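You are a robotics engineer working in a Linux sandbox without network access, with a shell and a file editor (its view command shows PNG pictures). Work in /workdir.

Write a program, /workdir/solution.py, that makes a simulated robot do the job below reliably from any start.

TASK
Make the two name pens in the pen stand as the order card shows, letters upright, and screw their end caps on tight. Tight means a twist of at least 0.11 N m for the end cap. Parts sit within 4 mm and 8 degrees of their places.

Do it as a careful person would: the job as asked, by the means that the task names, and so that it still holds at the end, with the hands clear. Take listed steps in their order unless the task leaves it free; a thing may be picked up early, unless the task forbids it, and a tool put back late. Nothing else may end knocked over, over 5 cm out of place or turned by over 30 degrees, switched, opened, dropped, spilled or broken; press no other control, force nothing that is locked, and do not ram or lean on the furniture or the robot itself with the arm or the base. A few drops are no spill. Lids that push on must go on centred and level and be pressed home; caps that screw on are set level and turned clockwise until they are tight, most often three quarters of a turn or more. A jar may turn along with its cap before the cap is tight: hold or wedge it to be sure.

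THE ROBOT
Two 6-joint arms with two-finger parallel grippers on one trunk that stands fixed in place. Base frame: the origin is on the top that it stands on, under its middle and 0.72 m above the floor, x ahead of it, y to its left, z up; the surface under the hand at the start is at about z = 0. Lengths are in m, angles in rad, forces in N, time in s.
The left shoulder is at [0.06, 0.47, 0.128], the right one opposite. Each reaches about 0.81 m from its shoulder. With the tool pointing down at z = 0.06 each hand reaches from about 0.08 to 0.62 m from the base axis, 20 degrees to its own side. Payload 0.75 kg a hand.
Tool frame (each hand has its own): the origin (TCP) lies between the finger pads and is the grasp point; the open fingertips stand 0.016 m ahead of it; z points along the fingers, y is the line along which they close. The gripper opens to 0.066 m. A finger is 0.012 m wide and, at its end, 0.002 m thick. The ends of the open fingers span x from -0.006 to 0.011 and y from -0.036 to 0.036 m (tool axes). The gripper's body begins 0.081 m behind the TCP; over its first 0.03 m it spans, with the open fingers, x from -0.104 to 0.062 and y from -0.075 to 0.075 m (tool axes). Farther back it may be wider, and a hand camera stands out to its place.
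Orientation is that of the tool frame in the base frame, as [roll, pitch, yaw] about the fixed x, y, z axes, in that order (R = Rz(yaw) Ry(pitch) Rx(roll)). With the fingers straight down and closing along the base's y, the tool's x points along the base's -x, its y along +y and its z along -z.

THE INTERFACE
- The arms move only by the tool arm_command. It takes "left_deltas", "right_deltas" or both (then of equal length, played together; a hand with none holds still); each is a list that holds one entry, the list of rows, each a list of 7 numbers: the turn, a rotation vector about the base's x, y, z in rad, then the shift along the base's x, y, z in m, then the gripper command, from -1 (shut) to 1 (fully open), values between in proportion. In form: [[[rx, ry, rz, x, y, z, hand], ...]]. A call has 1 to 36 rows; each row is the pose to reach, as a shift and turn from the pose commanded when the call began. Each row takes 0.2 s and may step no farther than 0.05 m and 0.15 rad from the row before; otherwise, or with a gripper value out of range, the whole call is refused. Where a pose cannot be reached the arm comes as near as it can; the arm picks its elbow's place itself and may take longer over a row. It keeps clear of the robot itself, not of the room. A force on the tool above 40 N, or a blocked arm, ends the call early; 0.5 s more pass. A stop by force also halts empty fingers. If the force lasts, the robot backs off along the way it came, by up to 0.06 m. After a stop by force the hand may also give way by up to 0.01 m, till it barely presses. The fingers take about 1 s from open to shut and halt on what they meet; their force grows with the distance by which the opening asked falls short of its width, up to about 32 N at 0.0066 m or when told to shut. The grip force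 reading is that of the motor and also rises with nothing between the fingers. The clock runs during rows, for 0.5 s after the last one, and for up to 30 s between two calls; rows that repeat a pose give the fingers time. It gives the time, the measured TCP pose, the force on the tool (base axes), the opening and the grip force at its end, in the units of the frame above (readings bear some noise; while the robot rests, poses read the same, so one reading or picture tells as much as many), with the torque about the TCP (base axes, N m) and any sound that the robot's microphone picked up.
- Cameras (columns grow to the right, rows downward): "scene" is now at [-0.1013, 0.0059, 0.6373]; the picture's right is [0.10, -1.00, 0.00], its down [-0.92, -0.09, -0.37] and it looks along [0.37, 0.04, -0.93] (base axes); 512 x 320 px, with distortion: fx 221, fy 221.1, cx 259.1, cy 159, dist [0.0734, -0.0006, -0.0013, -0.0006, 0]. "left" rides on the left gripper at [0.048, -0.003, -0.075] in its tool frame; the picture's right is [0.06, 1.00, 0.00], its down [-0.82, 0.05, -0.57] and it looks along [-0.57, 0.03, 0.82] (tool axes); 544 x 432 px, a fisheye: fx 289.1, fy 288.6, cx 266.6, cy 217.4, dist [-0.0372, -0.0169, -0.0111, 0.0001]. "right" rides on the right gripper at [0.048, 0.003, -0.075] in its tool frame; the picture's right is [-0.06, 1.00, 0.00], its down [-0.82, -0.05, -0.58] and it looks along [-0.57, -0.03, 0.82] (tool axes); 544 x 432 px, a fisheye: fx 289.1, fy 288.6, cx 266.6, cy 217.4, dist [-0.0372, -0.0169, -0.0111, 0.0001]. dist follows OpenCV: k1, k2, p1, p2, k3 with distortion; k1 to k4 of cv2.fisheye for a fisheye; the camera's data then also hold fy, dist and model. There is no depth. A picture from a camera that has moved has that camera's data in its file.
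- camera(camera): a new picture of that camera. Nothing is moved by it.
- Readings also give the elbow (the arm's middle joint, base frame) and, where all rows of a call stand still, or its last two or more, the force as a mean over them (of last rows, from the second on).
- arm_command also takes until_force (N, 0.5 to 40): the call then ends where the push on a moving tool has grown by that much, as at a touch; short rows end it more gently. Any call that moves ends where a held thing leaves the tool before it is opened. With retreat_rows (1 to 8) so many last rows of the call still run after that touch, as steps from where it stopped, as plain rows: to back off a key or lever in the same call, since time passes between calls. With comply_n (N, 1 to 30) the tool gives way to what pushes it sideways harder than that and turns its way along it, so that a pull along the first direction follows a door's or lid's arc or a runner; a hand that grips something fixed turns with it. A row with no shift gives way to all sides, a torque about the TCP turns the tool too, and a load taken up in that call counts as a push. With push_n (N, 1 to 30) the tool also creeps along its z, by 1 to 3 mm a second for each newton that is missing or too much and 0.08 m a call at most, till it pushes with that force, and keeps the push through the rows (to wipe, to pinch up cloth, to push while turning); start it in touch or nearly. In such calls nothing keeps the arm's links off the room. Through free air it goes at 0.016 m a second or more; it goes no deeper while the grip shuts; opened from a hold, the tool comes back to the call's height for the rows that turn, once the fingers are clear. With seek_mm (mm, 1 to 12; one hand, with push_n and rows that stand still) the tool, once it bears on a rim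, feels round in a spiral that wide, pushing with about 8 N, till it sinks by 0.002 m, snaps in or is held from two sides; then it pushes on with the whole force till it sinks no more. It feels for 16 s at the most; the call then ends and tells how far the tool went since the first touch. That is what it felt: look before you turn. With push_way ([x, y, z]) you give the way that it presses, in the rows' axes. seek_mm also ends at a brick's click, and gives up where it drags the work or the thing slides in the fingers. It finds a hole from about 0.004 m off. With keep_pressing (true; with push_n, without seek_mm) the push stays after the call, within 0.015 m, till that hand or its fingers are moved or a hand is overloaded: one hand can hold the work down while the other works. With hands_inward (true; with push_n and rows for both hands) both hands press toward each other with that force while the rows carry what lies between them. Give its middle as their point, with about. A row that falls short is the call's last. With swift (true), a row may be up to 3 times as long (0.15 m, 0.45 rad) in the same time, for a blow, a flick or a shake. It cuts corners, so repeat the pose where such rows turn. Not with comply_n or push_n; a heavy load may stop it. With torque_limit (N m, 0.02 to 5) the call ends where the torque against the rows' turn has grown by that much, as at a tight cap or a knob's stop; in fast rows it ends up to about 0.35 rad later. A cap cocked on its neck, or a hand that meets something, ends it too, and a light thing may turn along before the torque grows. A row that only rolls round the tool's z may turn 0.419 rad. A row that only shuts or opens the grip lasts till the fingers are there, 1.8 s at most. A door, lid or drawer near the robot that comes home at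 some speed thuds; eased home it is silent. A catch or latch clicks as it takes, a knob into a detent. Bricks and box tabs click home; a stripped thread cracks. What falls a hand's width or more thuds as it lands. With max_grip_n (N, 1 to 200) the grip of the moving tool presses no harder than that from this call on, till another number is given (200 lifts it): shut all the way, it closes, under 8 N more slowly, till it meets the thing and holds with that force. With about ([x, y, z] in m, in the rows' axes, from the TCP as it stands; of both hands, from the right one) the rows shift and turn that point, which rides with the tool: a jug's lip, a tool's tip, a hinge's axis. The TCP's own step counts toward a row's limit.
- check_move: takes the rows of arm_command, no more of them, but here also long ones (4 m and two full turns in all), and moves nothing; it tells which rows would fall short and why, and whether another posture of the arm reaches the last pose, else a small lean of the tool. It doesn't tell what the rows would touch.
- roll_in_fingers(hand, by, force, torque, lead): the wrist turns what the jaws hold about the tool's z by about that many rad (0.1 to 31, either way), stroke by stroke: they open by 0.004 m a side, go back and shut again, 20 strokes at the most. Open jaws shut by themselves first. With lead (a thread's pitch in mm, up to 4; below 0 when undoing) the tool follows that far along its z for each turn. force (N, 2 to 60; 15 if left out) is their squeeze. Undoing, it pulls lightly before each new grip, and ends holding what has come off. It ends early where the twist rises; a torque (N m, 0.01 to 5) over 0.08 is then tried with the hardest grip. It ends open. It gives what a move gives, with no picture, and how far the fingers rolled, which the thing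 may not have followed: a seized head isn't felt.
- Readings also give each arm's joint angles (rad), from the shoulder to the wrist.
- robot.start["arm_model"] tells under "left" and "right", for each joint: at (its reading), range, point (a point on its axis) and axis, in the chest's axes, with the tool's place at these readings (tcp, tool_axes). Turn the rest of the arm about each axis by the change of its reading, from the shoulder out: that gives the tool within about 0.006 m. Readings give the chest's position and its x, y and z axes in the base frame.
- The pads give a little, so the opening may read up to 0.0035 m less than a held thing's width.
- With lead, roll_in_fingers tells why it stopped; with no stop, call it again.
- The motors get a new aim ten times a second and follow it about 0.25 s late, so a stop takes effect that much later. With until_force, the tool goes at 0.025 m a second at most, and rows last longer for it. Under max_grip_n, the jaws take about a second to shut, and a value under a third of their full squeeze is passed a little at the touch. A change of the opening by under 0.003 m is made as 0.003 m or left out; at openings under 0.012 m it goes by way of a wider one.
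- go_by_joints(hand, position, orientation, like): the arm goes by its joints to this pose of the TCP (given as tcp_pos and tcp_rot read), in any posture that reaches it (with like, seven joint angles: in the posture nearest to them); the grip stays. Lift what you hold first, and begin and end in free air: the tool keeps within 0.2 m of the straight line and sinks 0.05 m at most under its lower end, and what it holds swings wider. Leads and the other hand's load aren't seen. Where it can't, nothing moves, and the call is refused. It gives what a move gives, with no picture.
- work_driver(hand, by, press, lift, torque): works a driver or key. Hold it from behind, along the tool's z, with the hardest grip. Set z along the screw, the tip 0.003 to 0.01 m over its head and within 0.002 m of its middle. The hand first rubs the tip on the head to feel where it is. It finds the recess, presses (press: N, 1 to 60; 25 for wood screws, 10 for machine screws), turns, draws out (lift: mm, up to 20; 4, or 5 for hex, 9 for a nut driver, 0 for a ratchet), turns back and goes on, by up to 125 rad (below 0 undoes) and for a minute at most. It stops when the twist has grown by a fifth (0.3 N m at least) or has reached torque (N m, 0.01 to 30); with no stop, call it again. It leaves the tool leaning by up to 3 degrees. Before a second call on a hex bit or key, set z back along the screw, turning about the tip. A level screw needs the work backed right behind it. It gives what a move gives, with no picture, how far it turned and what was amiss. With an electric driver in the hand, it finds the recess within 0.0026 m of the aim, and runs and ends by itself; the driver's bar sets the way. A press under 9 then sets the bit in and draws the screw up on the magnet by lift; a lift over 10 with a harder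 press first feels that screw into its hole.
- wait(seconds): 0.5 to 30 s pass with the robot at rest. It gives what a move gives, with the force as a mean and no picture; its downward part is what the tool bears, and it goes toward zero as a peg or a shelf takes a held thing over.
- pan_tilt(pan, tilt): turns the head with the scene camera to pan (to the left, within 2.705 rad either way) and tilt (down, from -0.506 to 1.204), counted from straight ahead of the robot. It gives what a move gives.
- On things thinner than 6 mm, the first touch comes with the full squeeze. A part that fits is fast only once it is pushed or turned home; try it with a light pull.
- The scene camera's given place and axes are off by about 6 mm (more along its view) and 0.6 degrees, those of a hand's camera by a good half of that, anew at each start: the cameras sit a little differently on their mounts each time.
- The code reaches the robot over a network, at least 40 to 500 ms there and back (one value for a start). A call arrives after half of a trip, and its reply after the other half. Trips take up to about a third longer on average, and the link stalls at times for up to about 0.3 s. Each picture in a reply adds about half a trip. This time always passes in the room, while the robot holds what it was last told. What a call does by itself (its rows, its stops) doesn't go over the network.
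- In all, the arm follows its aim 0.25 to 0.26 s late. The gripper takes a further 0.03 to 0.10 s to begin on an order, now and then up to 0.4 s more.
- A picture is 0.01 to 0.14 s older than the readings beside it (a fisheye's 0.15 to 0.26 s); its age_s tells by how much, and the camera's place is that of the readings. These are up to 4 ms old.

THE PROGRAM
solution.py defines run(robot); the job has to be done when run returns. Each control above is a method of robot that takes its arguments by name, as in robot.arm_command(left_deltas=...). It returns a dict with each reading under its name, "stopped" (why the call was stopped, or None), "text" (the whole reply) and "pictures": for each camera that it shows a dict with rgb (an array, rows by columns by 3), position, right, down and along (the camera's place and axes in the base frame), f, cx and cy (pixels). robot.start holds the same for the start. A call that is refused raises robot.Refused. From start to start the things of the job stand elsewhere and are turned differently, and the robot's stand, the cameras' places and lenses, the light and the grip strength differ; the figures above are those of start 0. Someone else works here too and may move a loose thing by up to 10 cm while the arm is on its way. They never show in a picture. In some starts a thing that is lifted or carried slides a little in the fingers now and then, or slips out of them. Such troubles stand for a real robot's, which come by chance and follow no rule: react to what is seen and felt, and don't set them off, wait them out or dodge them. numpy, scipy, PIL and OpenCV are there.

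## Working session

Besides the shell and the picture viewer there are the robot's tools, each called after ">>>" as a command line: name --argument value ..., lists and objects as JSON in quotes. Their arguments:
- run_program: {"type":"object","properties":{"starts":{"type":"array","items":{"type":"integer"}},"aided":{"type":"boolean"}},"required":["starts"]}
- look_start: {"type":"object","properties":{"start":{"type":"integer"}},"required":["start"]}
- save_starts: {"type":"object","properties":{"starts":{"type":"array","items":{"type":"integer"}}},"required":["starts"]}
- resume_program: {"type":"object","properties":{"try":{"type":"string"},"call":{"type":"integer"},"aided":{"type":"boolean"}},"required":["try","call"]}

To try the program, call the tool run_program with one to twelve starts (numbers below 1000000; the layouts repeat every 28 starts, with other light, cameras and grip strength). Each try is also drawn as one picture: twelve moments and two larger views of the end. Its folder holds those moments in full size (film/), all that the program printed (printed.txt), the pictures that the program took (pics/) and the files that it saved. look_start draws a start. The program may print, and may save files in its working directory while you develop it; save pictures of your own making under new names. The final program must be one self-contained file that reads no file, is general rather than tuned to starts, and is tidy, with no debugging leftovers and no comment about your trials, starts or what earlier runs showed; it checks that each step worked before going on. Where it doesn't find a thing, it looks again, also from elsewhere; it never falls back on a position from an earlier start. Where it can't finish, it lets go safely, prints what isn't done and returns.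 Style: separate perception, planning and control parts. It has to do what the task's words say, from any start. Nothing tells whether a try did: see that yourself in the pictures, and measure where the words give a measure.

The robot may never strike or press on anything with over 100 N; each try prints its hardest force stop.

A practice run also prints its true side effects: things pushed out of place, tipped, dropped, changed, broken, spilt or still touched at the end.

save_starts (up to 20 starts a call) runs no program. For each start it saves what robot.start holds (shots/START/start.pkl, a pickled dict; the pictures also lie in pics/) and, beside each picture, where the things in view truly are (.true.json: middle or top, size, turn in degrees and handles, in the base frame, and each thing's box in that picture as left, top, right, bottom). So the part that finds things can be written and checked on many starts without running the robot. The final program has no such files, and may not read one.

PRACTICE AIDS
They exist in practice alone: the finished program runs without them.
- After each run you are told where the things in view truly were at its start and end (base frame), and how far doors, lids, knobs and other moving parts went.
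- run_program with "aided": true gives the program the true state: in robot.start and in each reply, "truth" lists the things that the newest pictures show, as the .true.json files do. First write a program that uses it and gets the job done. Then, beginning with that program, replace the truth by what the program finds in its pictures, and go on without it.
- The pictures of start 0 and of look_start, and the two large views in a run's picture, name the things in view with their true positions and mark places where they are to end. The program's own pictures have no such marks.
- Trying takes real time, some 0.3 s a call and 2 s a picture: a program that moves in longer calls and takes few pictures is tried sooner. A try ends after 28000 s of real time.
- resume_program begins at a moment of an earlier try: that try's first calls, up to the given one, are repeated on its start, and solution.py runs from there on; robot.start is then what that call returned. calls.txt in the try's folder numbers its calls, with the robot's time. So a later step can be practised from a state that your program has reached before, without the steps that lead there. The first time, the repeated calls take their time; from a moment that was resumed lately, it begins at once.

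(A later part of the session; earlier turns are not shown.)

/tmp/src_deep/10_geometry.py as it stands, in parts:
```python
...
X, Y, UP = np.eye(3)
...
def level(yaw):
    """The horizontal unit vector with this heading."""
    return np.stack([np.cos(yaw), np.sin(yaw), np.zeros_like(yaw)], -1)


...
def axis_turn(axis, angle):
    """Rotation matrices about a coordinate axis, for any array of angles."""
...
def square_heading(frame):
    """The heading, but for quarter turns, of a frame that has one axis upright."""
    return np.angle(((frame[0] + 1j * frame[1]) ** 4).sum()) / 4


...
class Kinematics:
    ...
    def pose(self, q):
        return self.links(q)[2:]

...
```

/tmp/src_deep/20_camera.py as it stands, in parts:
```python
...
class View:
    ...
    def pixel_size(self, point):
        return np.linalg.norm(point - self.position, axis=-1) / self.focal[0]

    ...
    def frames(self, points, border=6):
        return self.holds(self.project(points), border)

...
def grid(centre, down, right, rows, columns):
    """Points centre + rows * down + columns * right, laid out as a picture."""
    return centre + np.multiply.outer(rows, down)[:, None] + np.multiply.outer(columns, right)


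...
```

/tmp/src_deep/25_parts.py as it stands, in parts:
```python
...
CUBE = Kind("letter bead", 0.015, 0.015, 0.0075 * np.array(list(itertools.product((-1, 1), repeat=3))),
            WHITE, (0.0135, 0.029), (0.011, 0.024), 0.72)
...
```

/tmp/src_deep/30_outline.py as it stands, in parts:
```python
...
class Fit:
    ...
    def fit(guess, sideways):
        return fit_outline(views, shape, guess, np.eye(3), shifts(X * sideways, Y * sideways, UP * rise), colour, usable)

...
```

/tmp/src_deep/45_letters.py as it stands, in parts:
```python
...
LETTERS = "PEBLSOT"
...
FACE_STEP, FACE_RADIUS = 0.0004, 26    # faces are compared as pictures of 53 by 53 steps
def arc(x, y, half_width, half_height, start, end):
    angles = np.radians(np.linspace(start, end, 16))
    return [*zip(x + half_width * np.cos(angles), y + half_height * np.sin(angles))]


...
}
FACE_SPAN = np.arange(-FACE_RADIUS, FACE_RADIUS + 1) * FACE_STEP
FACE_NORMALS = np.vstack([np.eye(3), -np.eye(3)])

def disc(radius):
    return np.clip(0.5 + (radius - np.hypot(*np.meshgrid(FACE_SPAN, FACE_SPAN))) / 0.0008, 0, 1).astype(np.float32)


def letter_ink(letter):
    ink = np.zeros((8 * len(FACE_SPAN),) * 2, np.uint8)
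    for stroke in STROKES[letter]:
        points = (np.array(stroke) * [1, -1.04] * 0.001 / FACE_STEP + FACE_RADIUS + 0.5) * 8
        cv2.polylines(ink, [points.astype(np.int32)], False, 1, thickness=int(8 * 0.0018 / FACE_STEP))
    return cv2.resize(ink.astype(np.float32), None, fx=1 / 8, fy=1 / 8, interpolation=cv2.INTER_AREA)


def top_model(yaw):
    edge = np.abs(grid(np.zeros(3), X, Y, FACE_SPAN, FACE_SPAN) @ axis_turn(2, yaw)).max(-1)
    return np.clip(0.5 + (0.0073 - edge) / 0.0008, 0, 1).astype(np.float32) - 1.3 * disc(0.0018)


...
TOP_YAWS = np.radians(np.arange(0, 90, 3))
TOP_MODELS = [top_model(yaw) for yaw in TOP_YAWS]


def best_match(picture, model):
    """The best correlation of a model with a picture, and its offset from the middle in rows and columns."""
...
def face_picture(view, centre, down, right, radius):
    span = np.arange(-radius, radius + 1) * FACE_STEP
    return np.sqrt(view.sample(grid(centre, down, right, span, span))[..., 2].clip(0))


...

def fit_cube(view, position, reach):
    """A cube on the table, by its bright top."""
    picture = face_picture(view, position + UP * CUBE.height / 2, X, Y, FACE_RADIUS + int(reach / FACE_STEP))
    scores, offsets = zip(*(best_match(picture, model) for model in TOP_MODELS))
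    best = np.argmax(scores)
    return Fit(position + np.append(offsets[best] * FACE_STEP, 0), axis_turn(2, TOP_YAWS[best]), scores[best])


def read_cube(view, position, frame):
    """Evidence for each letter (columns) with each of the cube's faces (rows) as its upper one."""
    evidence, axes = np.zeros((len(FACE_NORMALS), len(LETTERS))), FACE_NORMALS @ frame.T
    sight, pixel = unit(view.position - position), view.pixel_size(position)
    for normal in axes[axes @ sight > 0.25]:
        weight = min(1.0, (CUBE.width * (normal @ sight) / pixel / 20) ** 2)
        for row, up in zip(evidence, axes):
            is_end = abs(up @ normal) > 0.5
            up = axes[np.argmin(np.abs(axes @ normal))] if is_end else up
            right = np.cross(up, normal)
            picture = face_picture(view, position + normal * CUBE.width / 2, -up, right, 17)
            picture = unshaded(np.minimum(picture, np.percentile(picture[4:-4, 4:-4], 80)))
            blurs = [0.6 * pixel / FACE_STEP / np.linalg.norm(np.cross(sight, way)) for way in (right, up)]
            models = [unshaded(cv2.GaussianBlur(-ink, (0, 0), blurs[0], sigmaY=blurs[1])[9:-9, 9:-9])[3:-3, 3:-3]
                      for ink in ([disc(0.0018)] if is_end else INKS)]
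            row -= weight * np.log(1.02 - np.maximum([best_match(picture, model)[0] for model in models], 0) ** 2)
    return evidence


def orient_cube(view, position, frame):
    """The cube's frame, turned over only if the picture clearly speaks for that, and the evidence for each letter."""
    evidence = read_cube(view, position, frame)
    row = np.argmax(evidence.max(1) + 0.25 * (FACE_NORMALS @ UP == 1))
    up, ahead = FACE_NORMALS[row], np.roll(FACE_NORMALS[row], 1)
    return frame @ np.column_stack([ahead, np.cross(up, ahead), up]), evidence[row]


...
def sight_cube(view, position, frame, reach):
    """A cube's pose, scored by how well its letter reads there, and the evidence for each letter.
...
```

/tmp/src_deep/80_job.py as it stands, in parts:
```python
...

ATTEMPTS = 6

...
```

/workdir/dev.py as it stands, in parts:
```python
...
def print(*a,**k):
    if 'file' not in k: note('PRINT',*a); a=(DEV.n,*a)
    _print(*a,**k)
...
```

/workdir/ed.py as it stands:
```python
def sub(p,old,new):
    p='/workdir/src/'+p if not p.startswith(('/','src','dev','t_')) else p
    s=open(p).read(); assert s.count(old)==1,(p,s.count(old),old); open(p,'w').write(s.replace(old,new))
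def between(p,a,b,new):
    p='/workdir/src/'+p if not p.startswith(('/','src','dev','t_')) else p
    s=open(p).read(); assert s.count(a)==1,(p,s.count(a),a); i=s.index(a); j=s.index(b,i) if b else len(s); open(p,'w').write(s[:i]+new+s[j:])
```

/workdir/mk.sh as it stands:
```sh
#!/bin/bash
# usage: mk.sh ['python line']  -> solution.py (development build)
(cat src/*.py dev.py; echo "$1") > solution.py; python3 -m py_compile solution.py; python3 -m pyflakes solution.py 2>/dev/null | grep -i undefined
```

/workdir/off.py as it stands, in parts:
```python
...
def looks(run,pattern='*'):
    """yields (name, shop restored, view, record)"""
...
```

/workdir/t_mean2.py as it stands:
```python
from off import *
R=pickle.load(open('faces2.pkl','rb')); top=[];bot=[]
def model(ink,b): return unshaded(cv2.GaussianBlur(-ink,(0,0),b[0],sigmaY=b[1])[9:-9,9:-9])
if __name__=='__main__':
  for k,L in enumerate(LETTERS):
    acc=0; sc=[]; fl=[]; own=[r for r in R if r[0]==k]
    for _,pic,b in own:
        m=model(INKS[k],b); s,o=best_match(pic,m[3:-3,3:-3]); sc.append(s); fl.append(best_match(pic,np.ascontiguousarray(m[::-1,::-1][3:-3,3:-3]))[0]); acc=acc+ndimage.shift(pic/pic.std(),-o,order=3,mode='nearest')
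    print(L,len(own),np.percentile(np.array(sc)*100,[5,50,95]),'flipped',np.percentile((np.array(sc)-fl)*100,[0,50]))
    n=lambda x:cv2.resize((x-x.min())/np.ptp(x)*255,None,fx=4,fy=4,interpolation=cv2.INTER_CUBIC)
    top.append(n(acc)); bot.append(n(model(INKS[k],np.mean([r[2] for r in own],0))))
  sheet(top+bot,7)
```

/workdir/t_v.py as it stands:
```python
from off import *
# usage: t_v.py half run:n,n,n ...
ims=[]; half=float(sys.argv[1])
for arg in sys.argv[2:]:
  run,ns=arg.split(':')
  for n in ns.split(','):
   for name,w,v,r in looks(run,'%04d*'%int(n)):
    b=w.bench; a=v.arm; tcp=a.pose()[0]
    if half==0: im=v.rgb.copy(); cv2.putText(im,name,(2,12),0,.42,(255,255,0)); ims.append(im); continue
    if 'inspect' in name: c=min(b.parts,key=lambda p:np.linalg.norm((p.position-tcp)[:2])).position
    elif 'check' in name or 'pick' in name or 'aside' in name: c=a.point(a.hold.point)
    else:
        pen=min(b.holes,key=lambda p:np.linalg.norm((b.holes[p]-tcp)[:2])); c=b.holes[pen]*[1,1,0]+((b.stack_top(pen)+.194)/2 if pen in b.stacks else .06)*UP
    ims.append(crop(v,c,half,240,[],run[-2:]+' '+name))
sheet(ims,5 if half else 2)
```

```bash
cd /workdir && python3 - <<'EOF'
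from ed import *
between('src/45_letters.py','    "P": [[','}\nFACE_SPAN','''    "P": [[(-2.5, -4.2), (-2.5, 3.8), *arc(1.1, 1.5, 2.6, 2.3, 90, -90), (-2.5, -0.8)]],
    "E": [[(3.7, 4.0), (-2.4, 4.0), (-2.4, -4.0), (3.8, -4.0)], [(-2.4, 0.0), (3.3, 0.0)]],
    "B": [[(-2.9, 0.2), (-2.9, 3.9), *arc(0.8, 2.05, 2.2, 1.85, 90, -90), (-2.9, 0.2)],
          [(-2.9, 0.2), (-2.9, -3.9), *arc(1.1, -1.85, 2.5, 2.05, -90, 90)]],
    "L": [[(-2.3, 4.3), (-2.3, -3.9), (3.4, -3.9)]],
    "S": [arc(0, 2.2, 3.0, 1.9, 20, 246) + arc(0, -2.1, 3.3, 2.1, 72, -166)],
    "O": [arc(0, 0, 3.6, 3.8, 0, 180) + arc(0, 0, 3.6, 3.8, 180, 360)],
    "T": [[(-3.5, 3.9), (3.5, 3.9)], [(0, 3.9), (0, -4.1)]],
''')
sub('src/45_letters.py','int(8 * 0.0018 / FACE_STEP)','int(8 * 0.0015 / FACE_STEP)')
EOF
python3 t_mean2.py; cat > t_tipped.py <<'EOF'
from off import *
PLAIN=[m+1.3*disc(.0018) for m in TOP_MODELS]
def plain(view,position,reach):
    pic=face_picture(view, position + UP * CUBE.height / 2, X, Y, FACE_RADIUS + int(reach / FACE_STEP))
    pic=cv2.morphologyEx(pic,cv2.MORPH_CLOSE,cv2.getStructuringElement(cv2.MORPH_ELLIPSE,(11,11)))
    s,o=zip(*(best_match(pic,m) for m in PLAIN)); b=np.argmax(s)
    return Fit(position+np.append(o[b]*FACE_STEP,0),axis_turn(2,TOP_YAWS[b]),s[b])
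if __name__=='__main__':
  P=np.array([.1895,-.037,.0075])
  for name,w,v,r in looks('068_start126','07[1-9]*'):
    if not v.frames(P[None]).all() or v.pixel_size(P)>.0016: continue
    o=[]
    for f in (fit_cube(v,P,.006),plain(v,P,.006)):
        fr,l=orient_cube(v,f.position,f.frame); o.append('%.2f %s y%.0f ev %.1f %s %s'%(f.score,(f.position-P)[:2]*1e3,np.degrees(square_heading(f.frame))%90,l.max(),LETTERS[l.argmax()],np.round(fr[:,2]).astype(int)))
    print(name[:9],'%.1f'%(v.pixel_size(P)*1e3),' | '.join(o))
EOF
python3 t_tipped.py
```

```text
0 P 55 [90.7 94.  96.1] flipped [41.  47.6]
0 E 106 [89.5 92.8 94.8] flipped [23.1 29. ]
0 B 99 [89.4 91.9 93.9] flipped [ 9.1 14.3]
0 L 52 [89.3 93.  95.7] flipped [71.4 76.8]
0 S 54 [92.  94.  95.9] flipped [2.6 5. ]
0 O 108 [92.1 94.5 96.5] flipped [-0.3  0. ]
0 T 55 [89.7 93.3 95.9] flipped [21.5 36.3]
0 0711_tour 0.9 0.30 [-6.  6.] y30 ev 0.0 O [0 0 1] | 0.29 [-6.  6.] y27 ev 0.0 S [0 0 1]
0 0714_tour 1.0 0.30 [ 6.  -3.6] y18 ev 0.0 T [0 0 1] | 0.32 [ 6.  -4.1] y21 ev 0.0 T [0 0 1]
0 0717_tour 1.1 0.68 [-0.1  0.8] y12 ev 0.4 S [ 0 -1  0] | 0.88 [0.1 0.9] y12 ev 0.4 S [ 0 -1  0]
0 0720_tour 1.1 0.74 [-0.   0.4] y15 ev 0.4 S [ 0 -1  0] | 0.89 [0.1 0.4] y15 ev 0.4 S [ 0 -1  0]
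0 0738_tour 1.1 0.67 [0.9 0.4] y12 ev 0.5 S [ 0 -1  0] | 0.87 [0.9 0.5] y12 ev 0.5 S [ 0 -1  0]
0 0747_insp 0.4 0.59 [-0.3  0.1] y12 ev 4.1 S [ 0 -1  0] | 0.95 [-0.3  0.2] y12 ev 4.1 S [ 0 -1  0]
0 0752_insp 0.5 0.79 [0.5 0.4] y12 ev 2.5 S [ 0 -1  0] | 0.98 [0.4 0.4] y12 ev 2.3 S [ 0 -1  0]
0 0756_tour 1.0 0.74 [0.1 0.9] y12 ev 0.8 S [ 0 -1  0] | 0.91 [0.1 0.9] y12 ev 0.8 S [ 0 -1  0]
0 0759_tour 0.9 0.74 [0.2 0.4] y12 ev 1.4 S [ 0 -1  0] | 0.96 [0.2 0.5] y12 ev 1.4 S [ 0 -1  0]
0 0763_tour 0.8 0.68 [0.7 0.9] y12 ev 1.5 S [ 0 -1  0] | 0.96 [0.7 0.9] y12 ev 1.6 S [ 0 -1  0]
0 0766_insp 0.5 0.57 [0.6 0.6] y12 ev 3.1 S [ 0 -1  0] | 0.94 [0.4 0.6] y12 ev 2.6 S [ 0 -1  0]
0 0770_tour 0.8 0.78 [0.9 0.5] y12 ev 1.1 S [ 0 -1  0] | 0.91 [0.9 0.4] y12 ev 1.1 S [ 0 -1  0]
0 0773_tour 0.8 0.66 [0.8 0.7] y12 ev 1.1 S [ 0 -1  0] | 0.95 [0.7 0.7] y12 ev 1.2 S [ 0 -1  0]
0 0776_tour 0.9 0.71 [0.1 0.5] y12 ev 1.4 S [ 0 -1  0] | 0.93 [-0.   0.5] y12 ev 1.5 S [ 0 -1  0]
0 0779_insp 0.4 0.56 [-0.1  0.2] y12 ev 4.1 S [ 0 -1  0] | 0.96 [-0.1  0.3] y12 ev 4.1 S [ 0 -1  0]
0 0784_insp 0.5 0.79 [0.4 0.5] y12 ev 2.2 S [ 0 -1  0] | 0.97 [0.3 0.6] y12 ev 2.1 S [ 0 -1  0]
```

```bash
cd /workdir && cat > t_plain.py <<'EOF'
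from t_tipped import *
from multiprocessing import Pool
def one(run):
    out=[]; rng=np.random.default_rng(0)
    for name,w,v,r in looks(run,'*inspect*'):
        tcp=v.arm.pose()[0]
        if not w.bench.parts: continue
        p=min(w.bench.parts,key=lambda p:np.linalg.norm(np.cross(p.position-tcp,UP)))
        if p.kind is not CUBE or p.frame[2,2]<.9: continue
        h=tcp[2]-p.position[2]; reach=.008 if h>.04 else .004
        a,b=fit_cube(v,p.position,reach),plain(v,p.position,reach); f,l=sight_cube(v,p.position,p.frame,reach)
        q=p.position+level(rng.uniform(0,6.3))*rng.uniform(.025,.05)
        far=min(np.linalg.norm(q-x.position) for x in w.bench.parts)>.022
        out.append((h,a.score,b.score,np.linalg.norm(a.position-b.position)*1e3,f.score,f.frame[2,2],l.max()-np.sort(l)[-2],*((fit_cube(v,q,reach).score,plain(v,q,reach).score,sight_cube(v,q,p.frame,reach)[0].score) if far else (0,0,0))))
    return out
if __name__=='__main__':
    A=np.array(sum(Pool(2).map(one,[os.path.basename(d) for d in glob.glob('runs/06[58]_*') if '126' not in d]),[])); np.set_printoptions(precision=2)
    print(len(A),'unseen',np.sort(A[:,4])[:10]); 
    for lo,hi in ((.04,1),(.017,.04),(-1,.017)):
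        B=A[(A[:,0]>lo)&(A[:,0]<=hi)&(A[:,4]>1.3)]; win=B[:,2]-.12>B[:,1]
        print('hole',np.percentile(B[:,1],[1,50]),'plain',np.percentile(B[:,2],[1,50]),'wins',win.sum(),'of',len(B),'dist',np.sort(B[win,3])[-3:],'ev',np.percentile(B[:,4],[0,1,50]),'margin',B[:,6].min().round(2),'flipped',(B[:,5]<.9).sum(),'false',B[:,7:].max(0))
EOF
OMP_NUM_THREADS=1 python3 t_plain.py
```

```text
0 695 unseen [-0.01  0.02  0.02  0.03  0.05  1.66  1.74  1.91  1.92  2.01]
0 hole [0.78 0.9 ] plain [0.86 0.93] wins 6 of 230 dist [0.16 0.17 0.24] ev [1.92 2.58 4.51] margin 0.0 flipped 0 false [0.63 0.72 0.38]
0 hole [0.65 0.83] plain [0.7  0.89] wins 25 of 230 dist [0.47 0.52 0.61] ev [1.74 2.23 4.33] margin 0.0 flipped 0 false [0.62 0.65 0.38]
0 hole [0.56 0.82] plain [0.61 0.89] wins 12 of 230 dist [0.36 0.36 0.43] ev [1.66 2.35 4.06] margin 0.0 flipped 0 false [0.58 0.67 0.41]
```

```bash
cd /workdir && python3 - <<'EOF'
from ed import *
sub('src/45_letters.py','''def top_model(yaw):
    edge = np.abs(grid(np.zeros(3), X, Y, FACE_SPAN, FACE_SPAN) @ axis_turn(2, yaw)).max(-1)
    return np.clip(0.5 + (0.0073 - edge) / 0.0008, 0, 1).astype(np.float32) - 1.3 * disc(0.0018)
''','''def square(yaw):
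    edge = np.abs(grid(np.zeros(3), X, Y, FACE_SPAN, FACE_SPAN) @ axis_turn(2, yaw)).max(-1)
    return np.clip(0.5 + (0.0073 - edge) / 0.0008, 0, 1).astype(np.float32)
''')
sub('src/45_letters.py','''TOP_MODELS = [top_model(yaw) for yaw in TOP_YAWS]
''','''PLAIN_TOPS = [square(yaw) for yaw in TOP_YAWS]
HOLED_TOPS = [top - 1.3 * disc(0.0018) for top in PLAIN_TOPS]
''')
between('src/45_letters.py','def fit_cube(','def read_cube(','''def fit_cube(view, position, reach):
    """A cube on the table, by its bright top: with the hole in it or, if it lies on its side, with the ink wiped out."""
    picture = face_picture(view, position + UP * CUBE.height / 2, X, Y, FACE_RADIUS + int(reach / FACE_STEP))
    wiped, fits = cv2.morphologyEx(picture, cv2.MORPH_CLOSE, cv2.getStructuringElement(cv2.MORPH_ELLIPSE, (11, 11))), []
    for image, models, handicap in ((picture, HOLED_TOPS, 0.0), (wiped, PLAIN_TOPS, 0.12)):
        for yaw, model in zip(TOP_YAWS, models):
            score, offset = best_match(image, model)
            fits.append(Fit(position + np.append(offset * FACE_STEP, 0), axis_turn(2, yaw), score - handicap))
    return max(fits, key=lambda fit: fit.score)


''')
sub('src/80_job.py','ATTEMPTS = 6','ATTEMPTS = 9')
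EOF
cat > t_dips.py <<'EOF'
import glob,re,collections,numpy as np
S=collections.defaultdict(list); L=collections.defaultdict(list)
for run in sorted(glob.glob('runs/06[12458]_*')):
    item=None;n=0
    for line in open(run+'/log.txt'):
        t=line.split()
        if len(t)<2: continue
        if t[1]=='=====': item='cube' if 'letter' in line else t[4]; n=0
        elif t[1]=='tip': n+=1
        elif t[1]=='low':
            v=[float(x) for x in re.findall(r'-?[\d.]+',line.split('low')[1])]; k=item+('-last' if item!='cube' and v[3]<.03 else ''); S[k].append(n); L[k].append(round(-v[2]/v[3]/1e3,2))
        elif 'does not go onto' in line: S[item+' FAIL'].append(n)
for k in S: print(k,sorted(collections.Counter(S[k]).items()),sorted(L[k])[:5])
EOF
python3 t_dips.py; awk '$1>=356 && $1<=396' runs/068_start122/log.txt | grep -v inspect | cut -c1-100; awk '$1>=755 && $1<=761' runs/068_start112/log.txt | cut -c1-100; python3 t_v.py 0.022 068_start122:380,394 068_start112:748,759 065_start102:455
```

```text
yellow [(1, 42), (2, 4), (7, 1), (8, 1)] [0.92, 0.96, 0.97, 0.97, 0.99]
cube [(1, 469), (2, 12), (3, 3), (4, 1)] [0.96, 0.97, 0.97, 0.98, 0.99]
yellow-last [(1, 46), (2, 1), (4, 1)] [0.45, 0.87, 1.02, 1.04, 1.05]
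pink-last [(1, 48), (2, 2)] [0.38, 0.99, 1.0, 1.03, 1.09]
pink FAIL [(8, 1)] []
yellow FAIL [(8, 1)] []
357 hold 0.68 [ 0.9 -0.1  0.5] -0.11
359 tip 0.65 [  7.1  -4.3 147.6] [ 0.1 -0.   0. ]
364 over [-1.1 -0.1  4.6]
365 dip [-0.1  0.6  1. ]
370 hold 0.67 [ 0.9 -0.1  0.5] -0.11
372 tip 0.62 [  7.9  -3.8 147.6] [0.1 0.1 0. ]
374 over [-0.5 -1.5  4.1]
375 dip [1.1 0.5 0.6]
380 hold 0.68 [ 0.9 -0.   0.5] -0.11
382 tip 0.62 [  8.1  -2.4 147.6] [0. 0. 0.]
387 over [ 0.2 -0.2  4.7]
388 dip [ 1.3  1.2 -7.2]
389 low [  3.2   1.7 -10.3] 0.023000000000000024
389 PRINT Trouble with the purple pen: the bead sticks on its rod
391 aside [ 140. -120.   11.]
394 hold 0.70 [ 0.7 -0.   0.4] -0.11
756 aside [160. 140.   7.]
759 hold 0.55 [ 0. -0.  0.] -0.21
```

View /workdir/v/a.png

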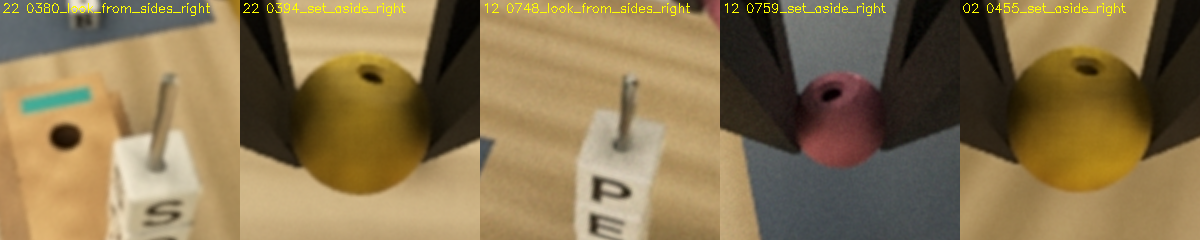

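```bash
cd /workdir && ./mk.sh "RESUME=('068_start126',741);LIMIT=99"
```

```text
(no output)
```

>>> resume_program --try "068_start126" --call 741

```text
start 126: the program ran to its end; ended at 1357 s after 207 calls; force stops 0; side effects: none; picture: runs/069_start126/film.png
truly, at the start (base frame, m): teal pen middle [0.31, -0.254, 0.006], turned 178.0 degrees; letter bead middle [0.31, 0.178, 0.008], turned 101.0 degrees; letter bead middle [0.361, 0.226, 0.008], turned 16.0 degrees; letter bead middle [0.449, 0.143, 0.008], turned 173.0 degrees; letter bead middle [0.359, 0.036, 0.008], turned -1.0 degrees; letter bead middle [0.288, 0.301, 0.008], turned -105.0 degrees; letter bead middle [0.065, -0.099, 0.008], turned -28.0 degrees; pink round bead middle [0.35, 0.116, 0.007], turned 68.0 degrees; purple pen middle [0.367, -0.307, 0.006], turned 171.0 degrees; yellow round bead middle [0.346, -0.116, 0.011], turned 82.0 degrees; letter bead middle [0.094, 0.021, 0.008], turned -107.0 degrees; letter bead middle [0.403, -0.087, 0.008], turned 67.0 degrees; letter bead middle [0.21, 0.27, 0.008], turned 153.0 degrees; letter bead middle [0.453, 0.079, 0.008], turned -15.0 degrees; yellow round bead middle [0.433, -0.279, 0.011], turned -40.0 degrees; end cap middle [0.084, -0.206, 0.007], turned 39.0 degrees
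truly, at the end (base frame, m): teal pen middle [0.271, 0.043, 0.099], turned -116.0 degrees; letter bead middle [0.271, 0.044, 0.091], turned 177.0 degrees; letter bead middle [0.27, 0.044, 0.106], turned 87.0 degrees; letter bead middle [0.271, 0.043, 0.136], turned 86.0 degrees; letter bead middle [0.271, 0.043, 0.151], turned 87.0 degrees; letter bead middle [0.271, 0.042, 0.166], turned -93.0 degrees; pink round bead middle [0.272, 0.042, 0.181], turned 156.0 degrees; purple pen middle [0.273, -0.046, 0.099], turned -86.0 degrees; yellow round bead middle [0.276, -0.046, 0.177], turned -6.0 degrees; letter bead middle [0.273, -0.046, 0.113], turned 167.0 degrees; letter bead middle [0.273, -0.046, 0.128], turned 76.0 degrees; letter bead middle [0.274, -0.046, 0.143], turned -5.0 degrees; letter bead middle [0.275, -0.046, 0.158], turned -5.0 degrees; yellow round bead middle [0.272, -0.045, 0.095], turned -132.0 degrees; end cap middle [0.276, -0.046, 0.196], turned 101.0 degrees; end cap middle [0.272, 0.042, 0.196], turned -79.0 degrees
747 Trouble with the purple pen: the letter bead lies otherwise than planned for
948 calls 948 t 1357.1 real 526
```

```bash
cd /workdir && cat final.sh && ./final.sh; wc -l solution.py; grep -n "note(\|RESUME\|TOP_MODELS\|top_model\|pickle\|open(" solution.py; python3 -m pyflakes solution.py 2>&1 | head
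```

```text
#!/bin/bash
cat src/*.py | grep -v '^\s*note(' > solution.py; python3 -m py_compile solution.py
2427 solution.py
python3.13: No module named pyflakes
```

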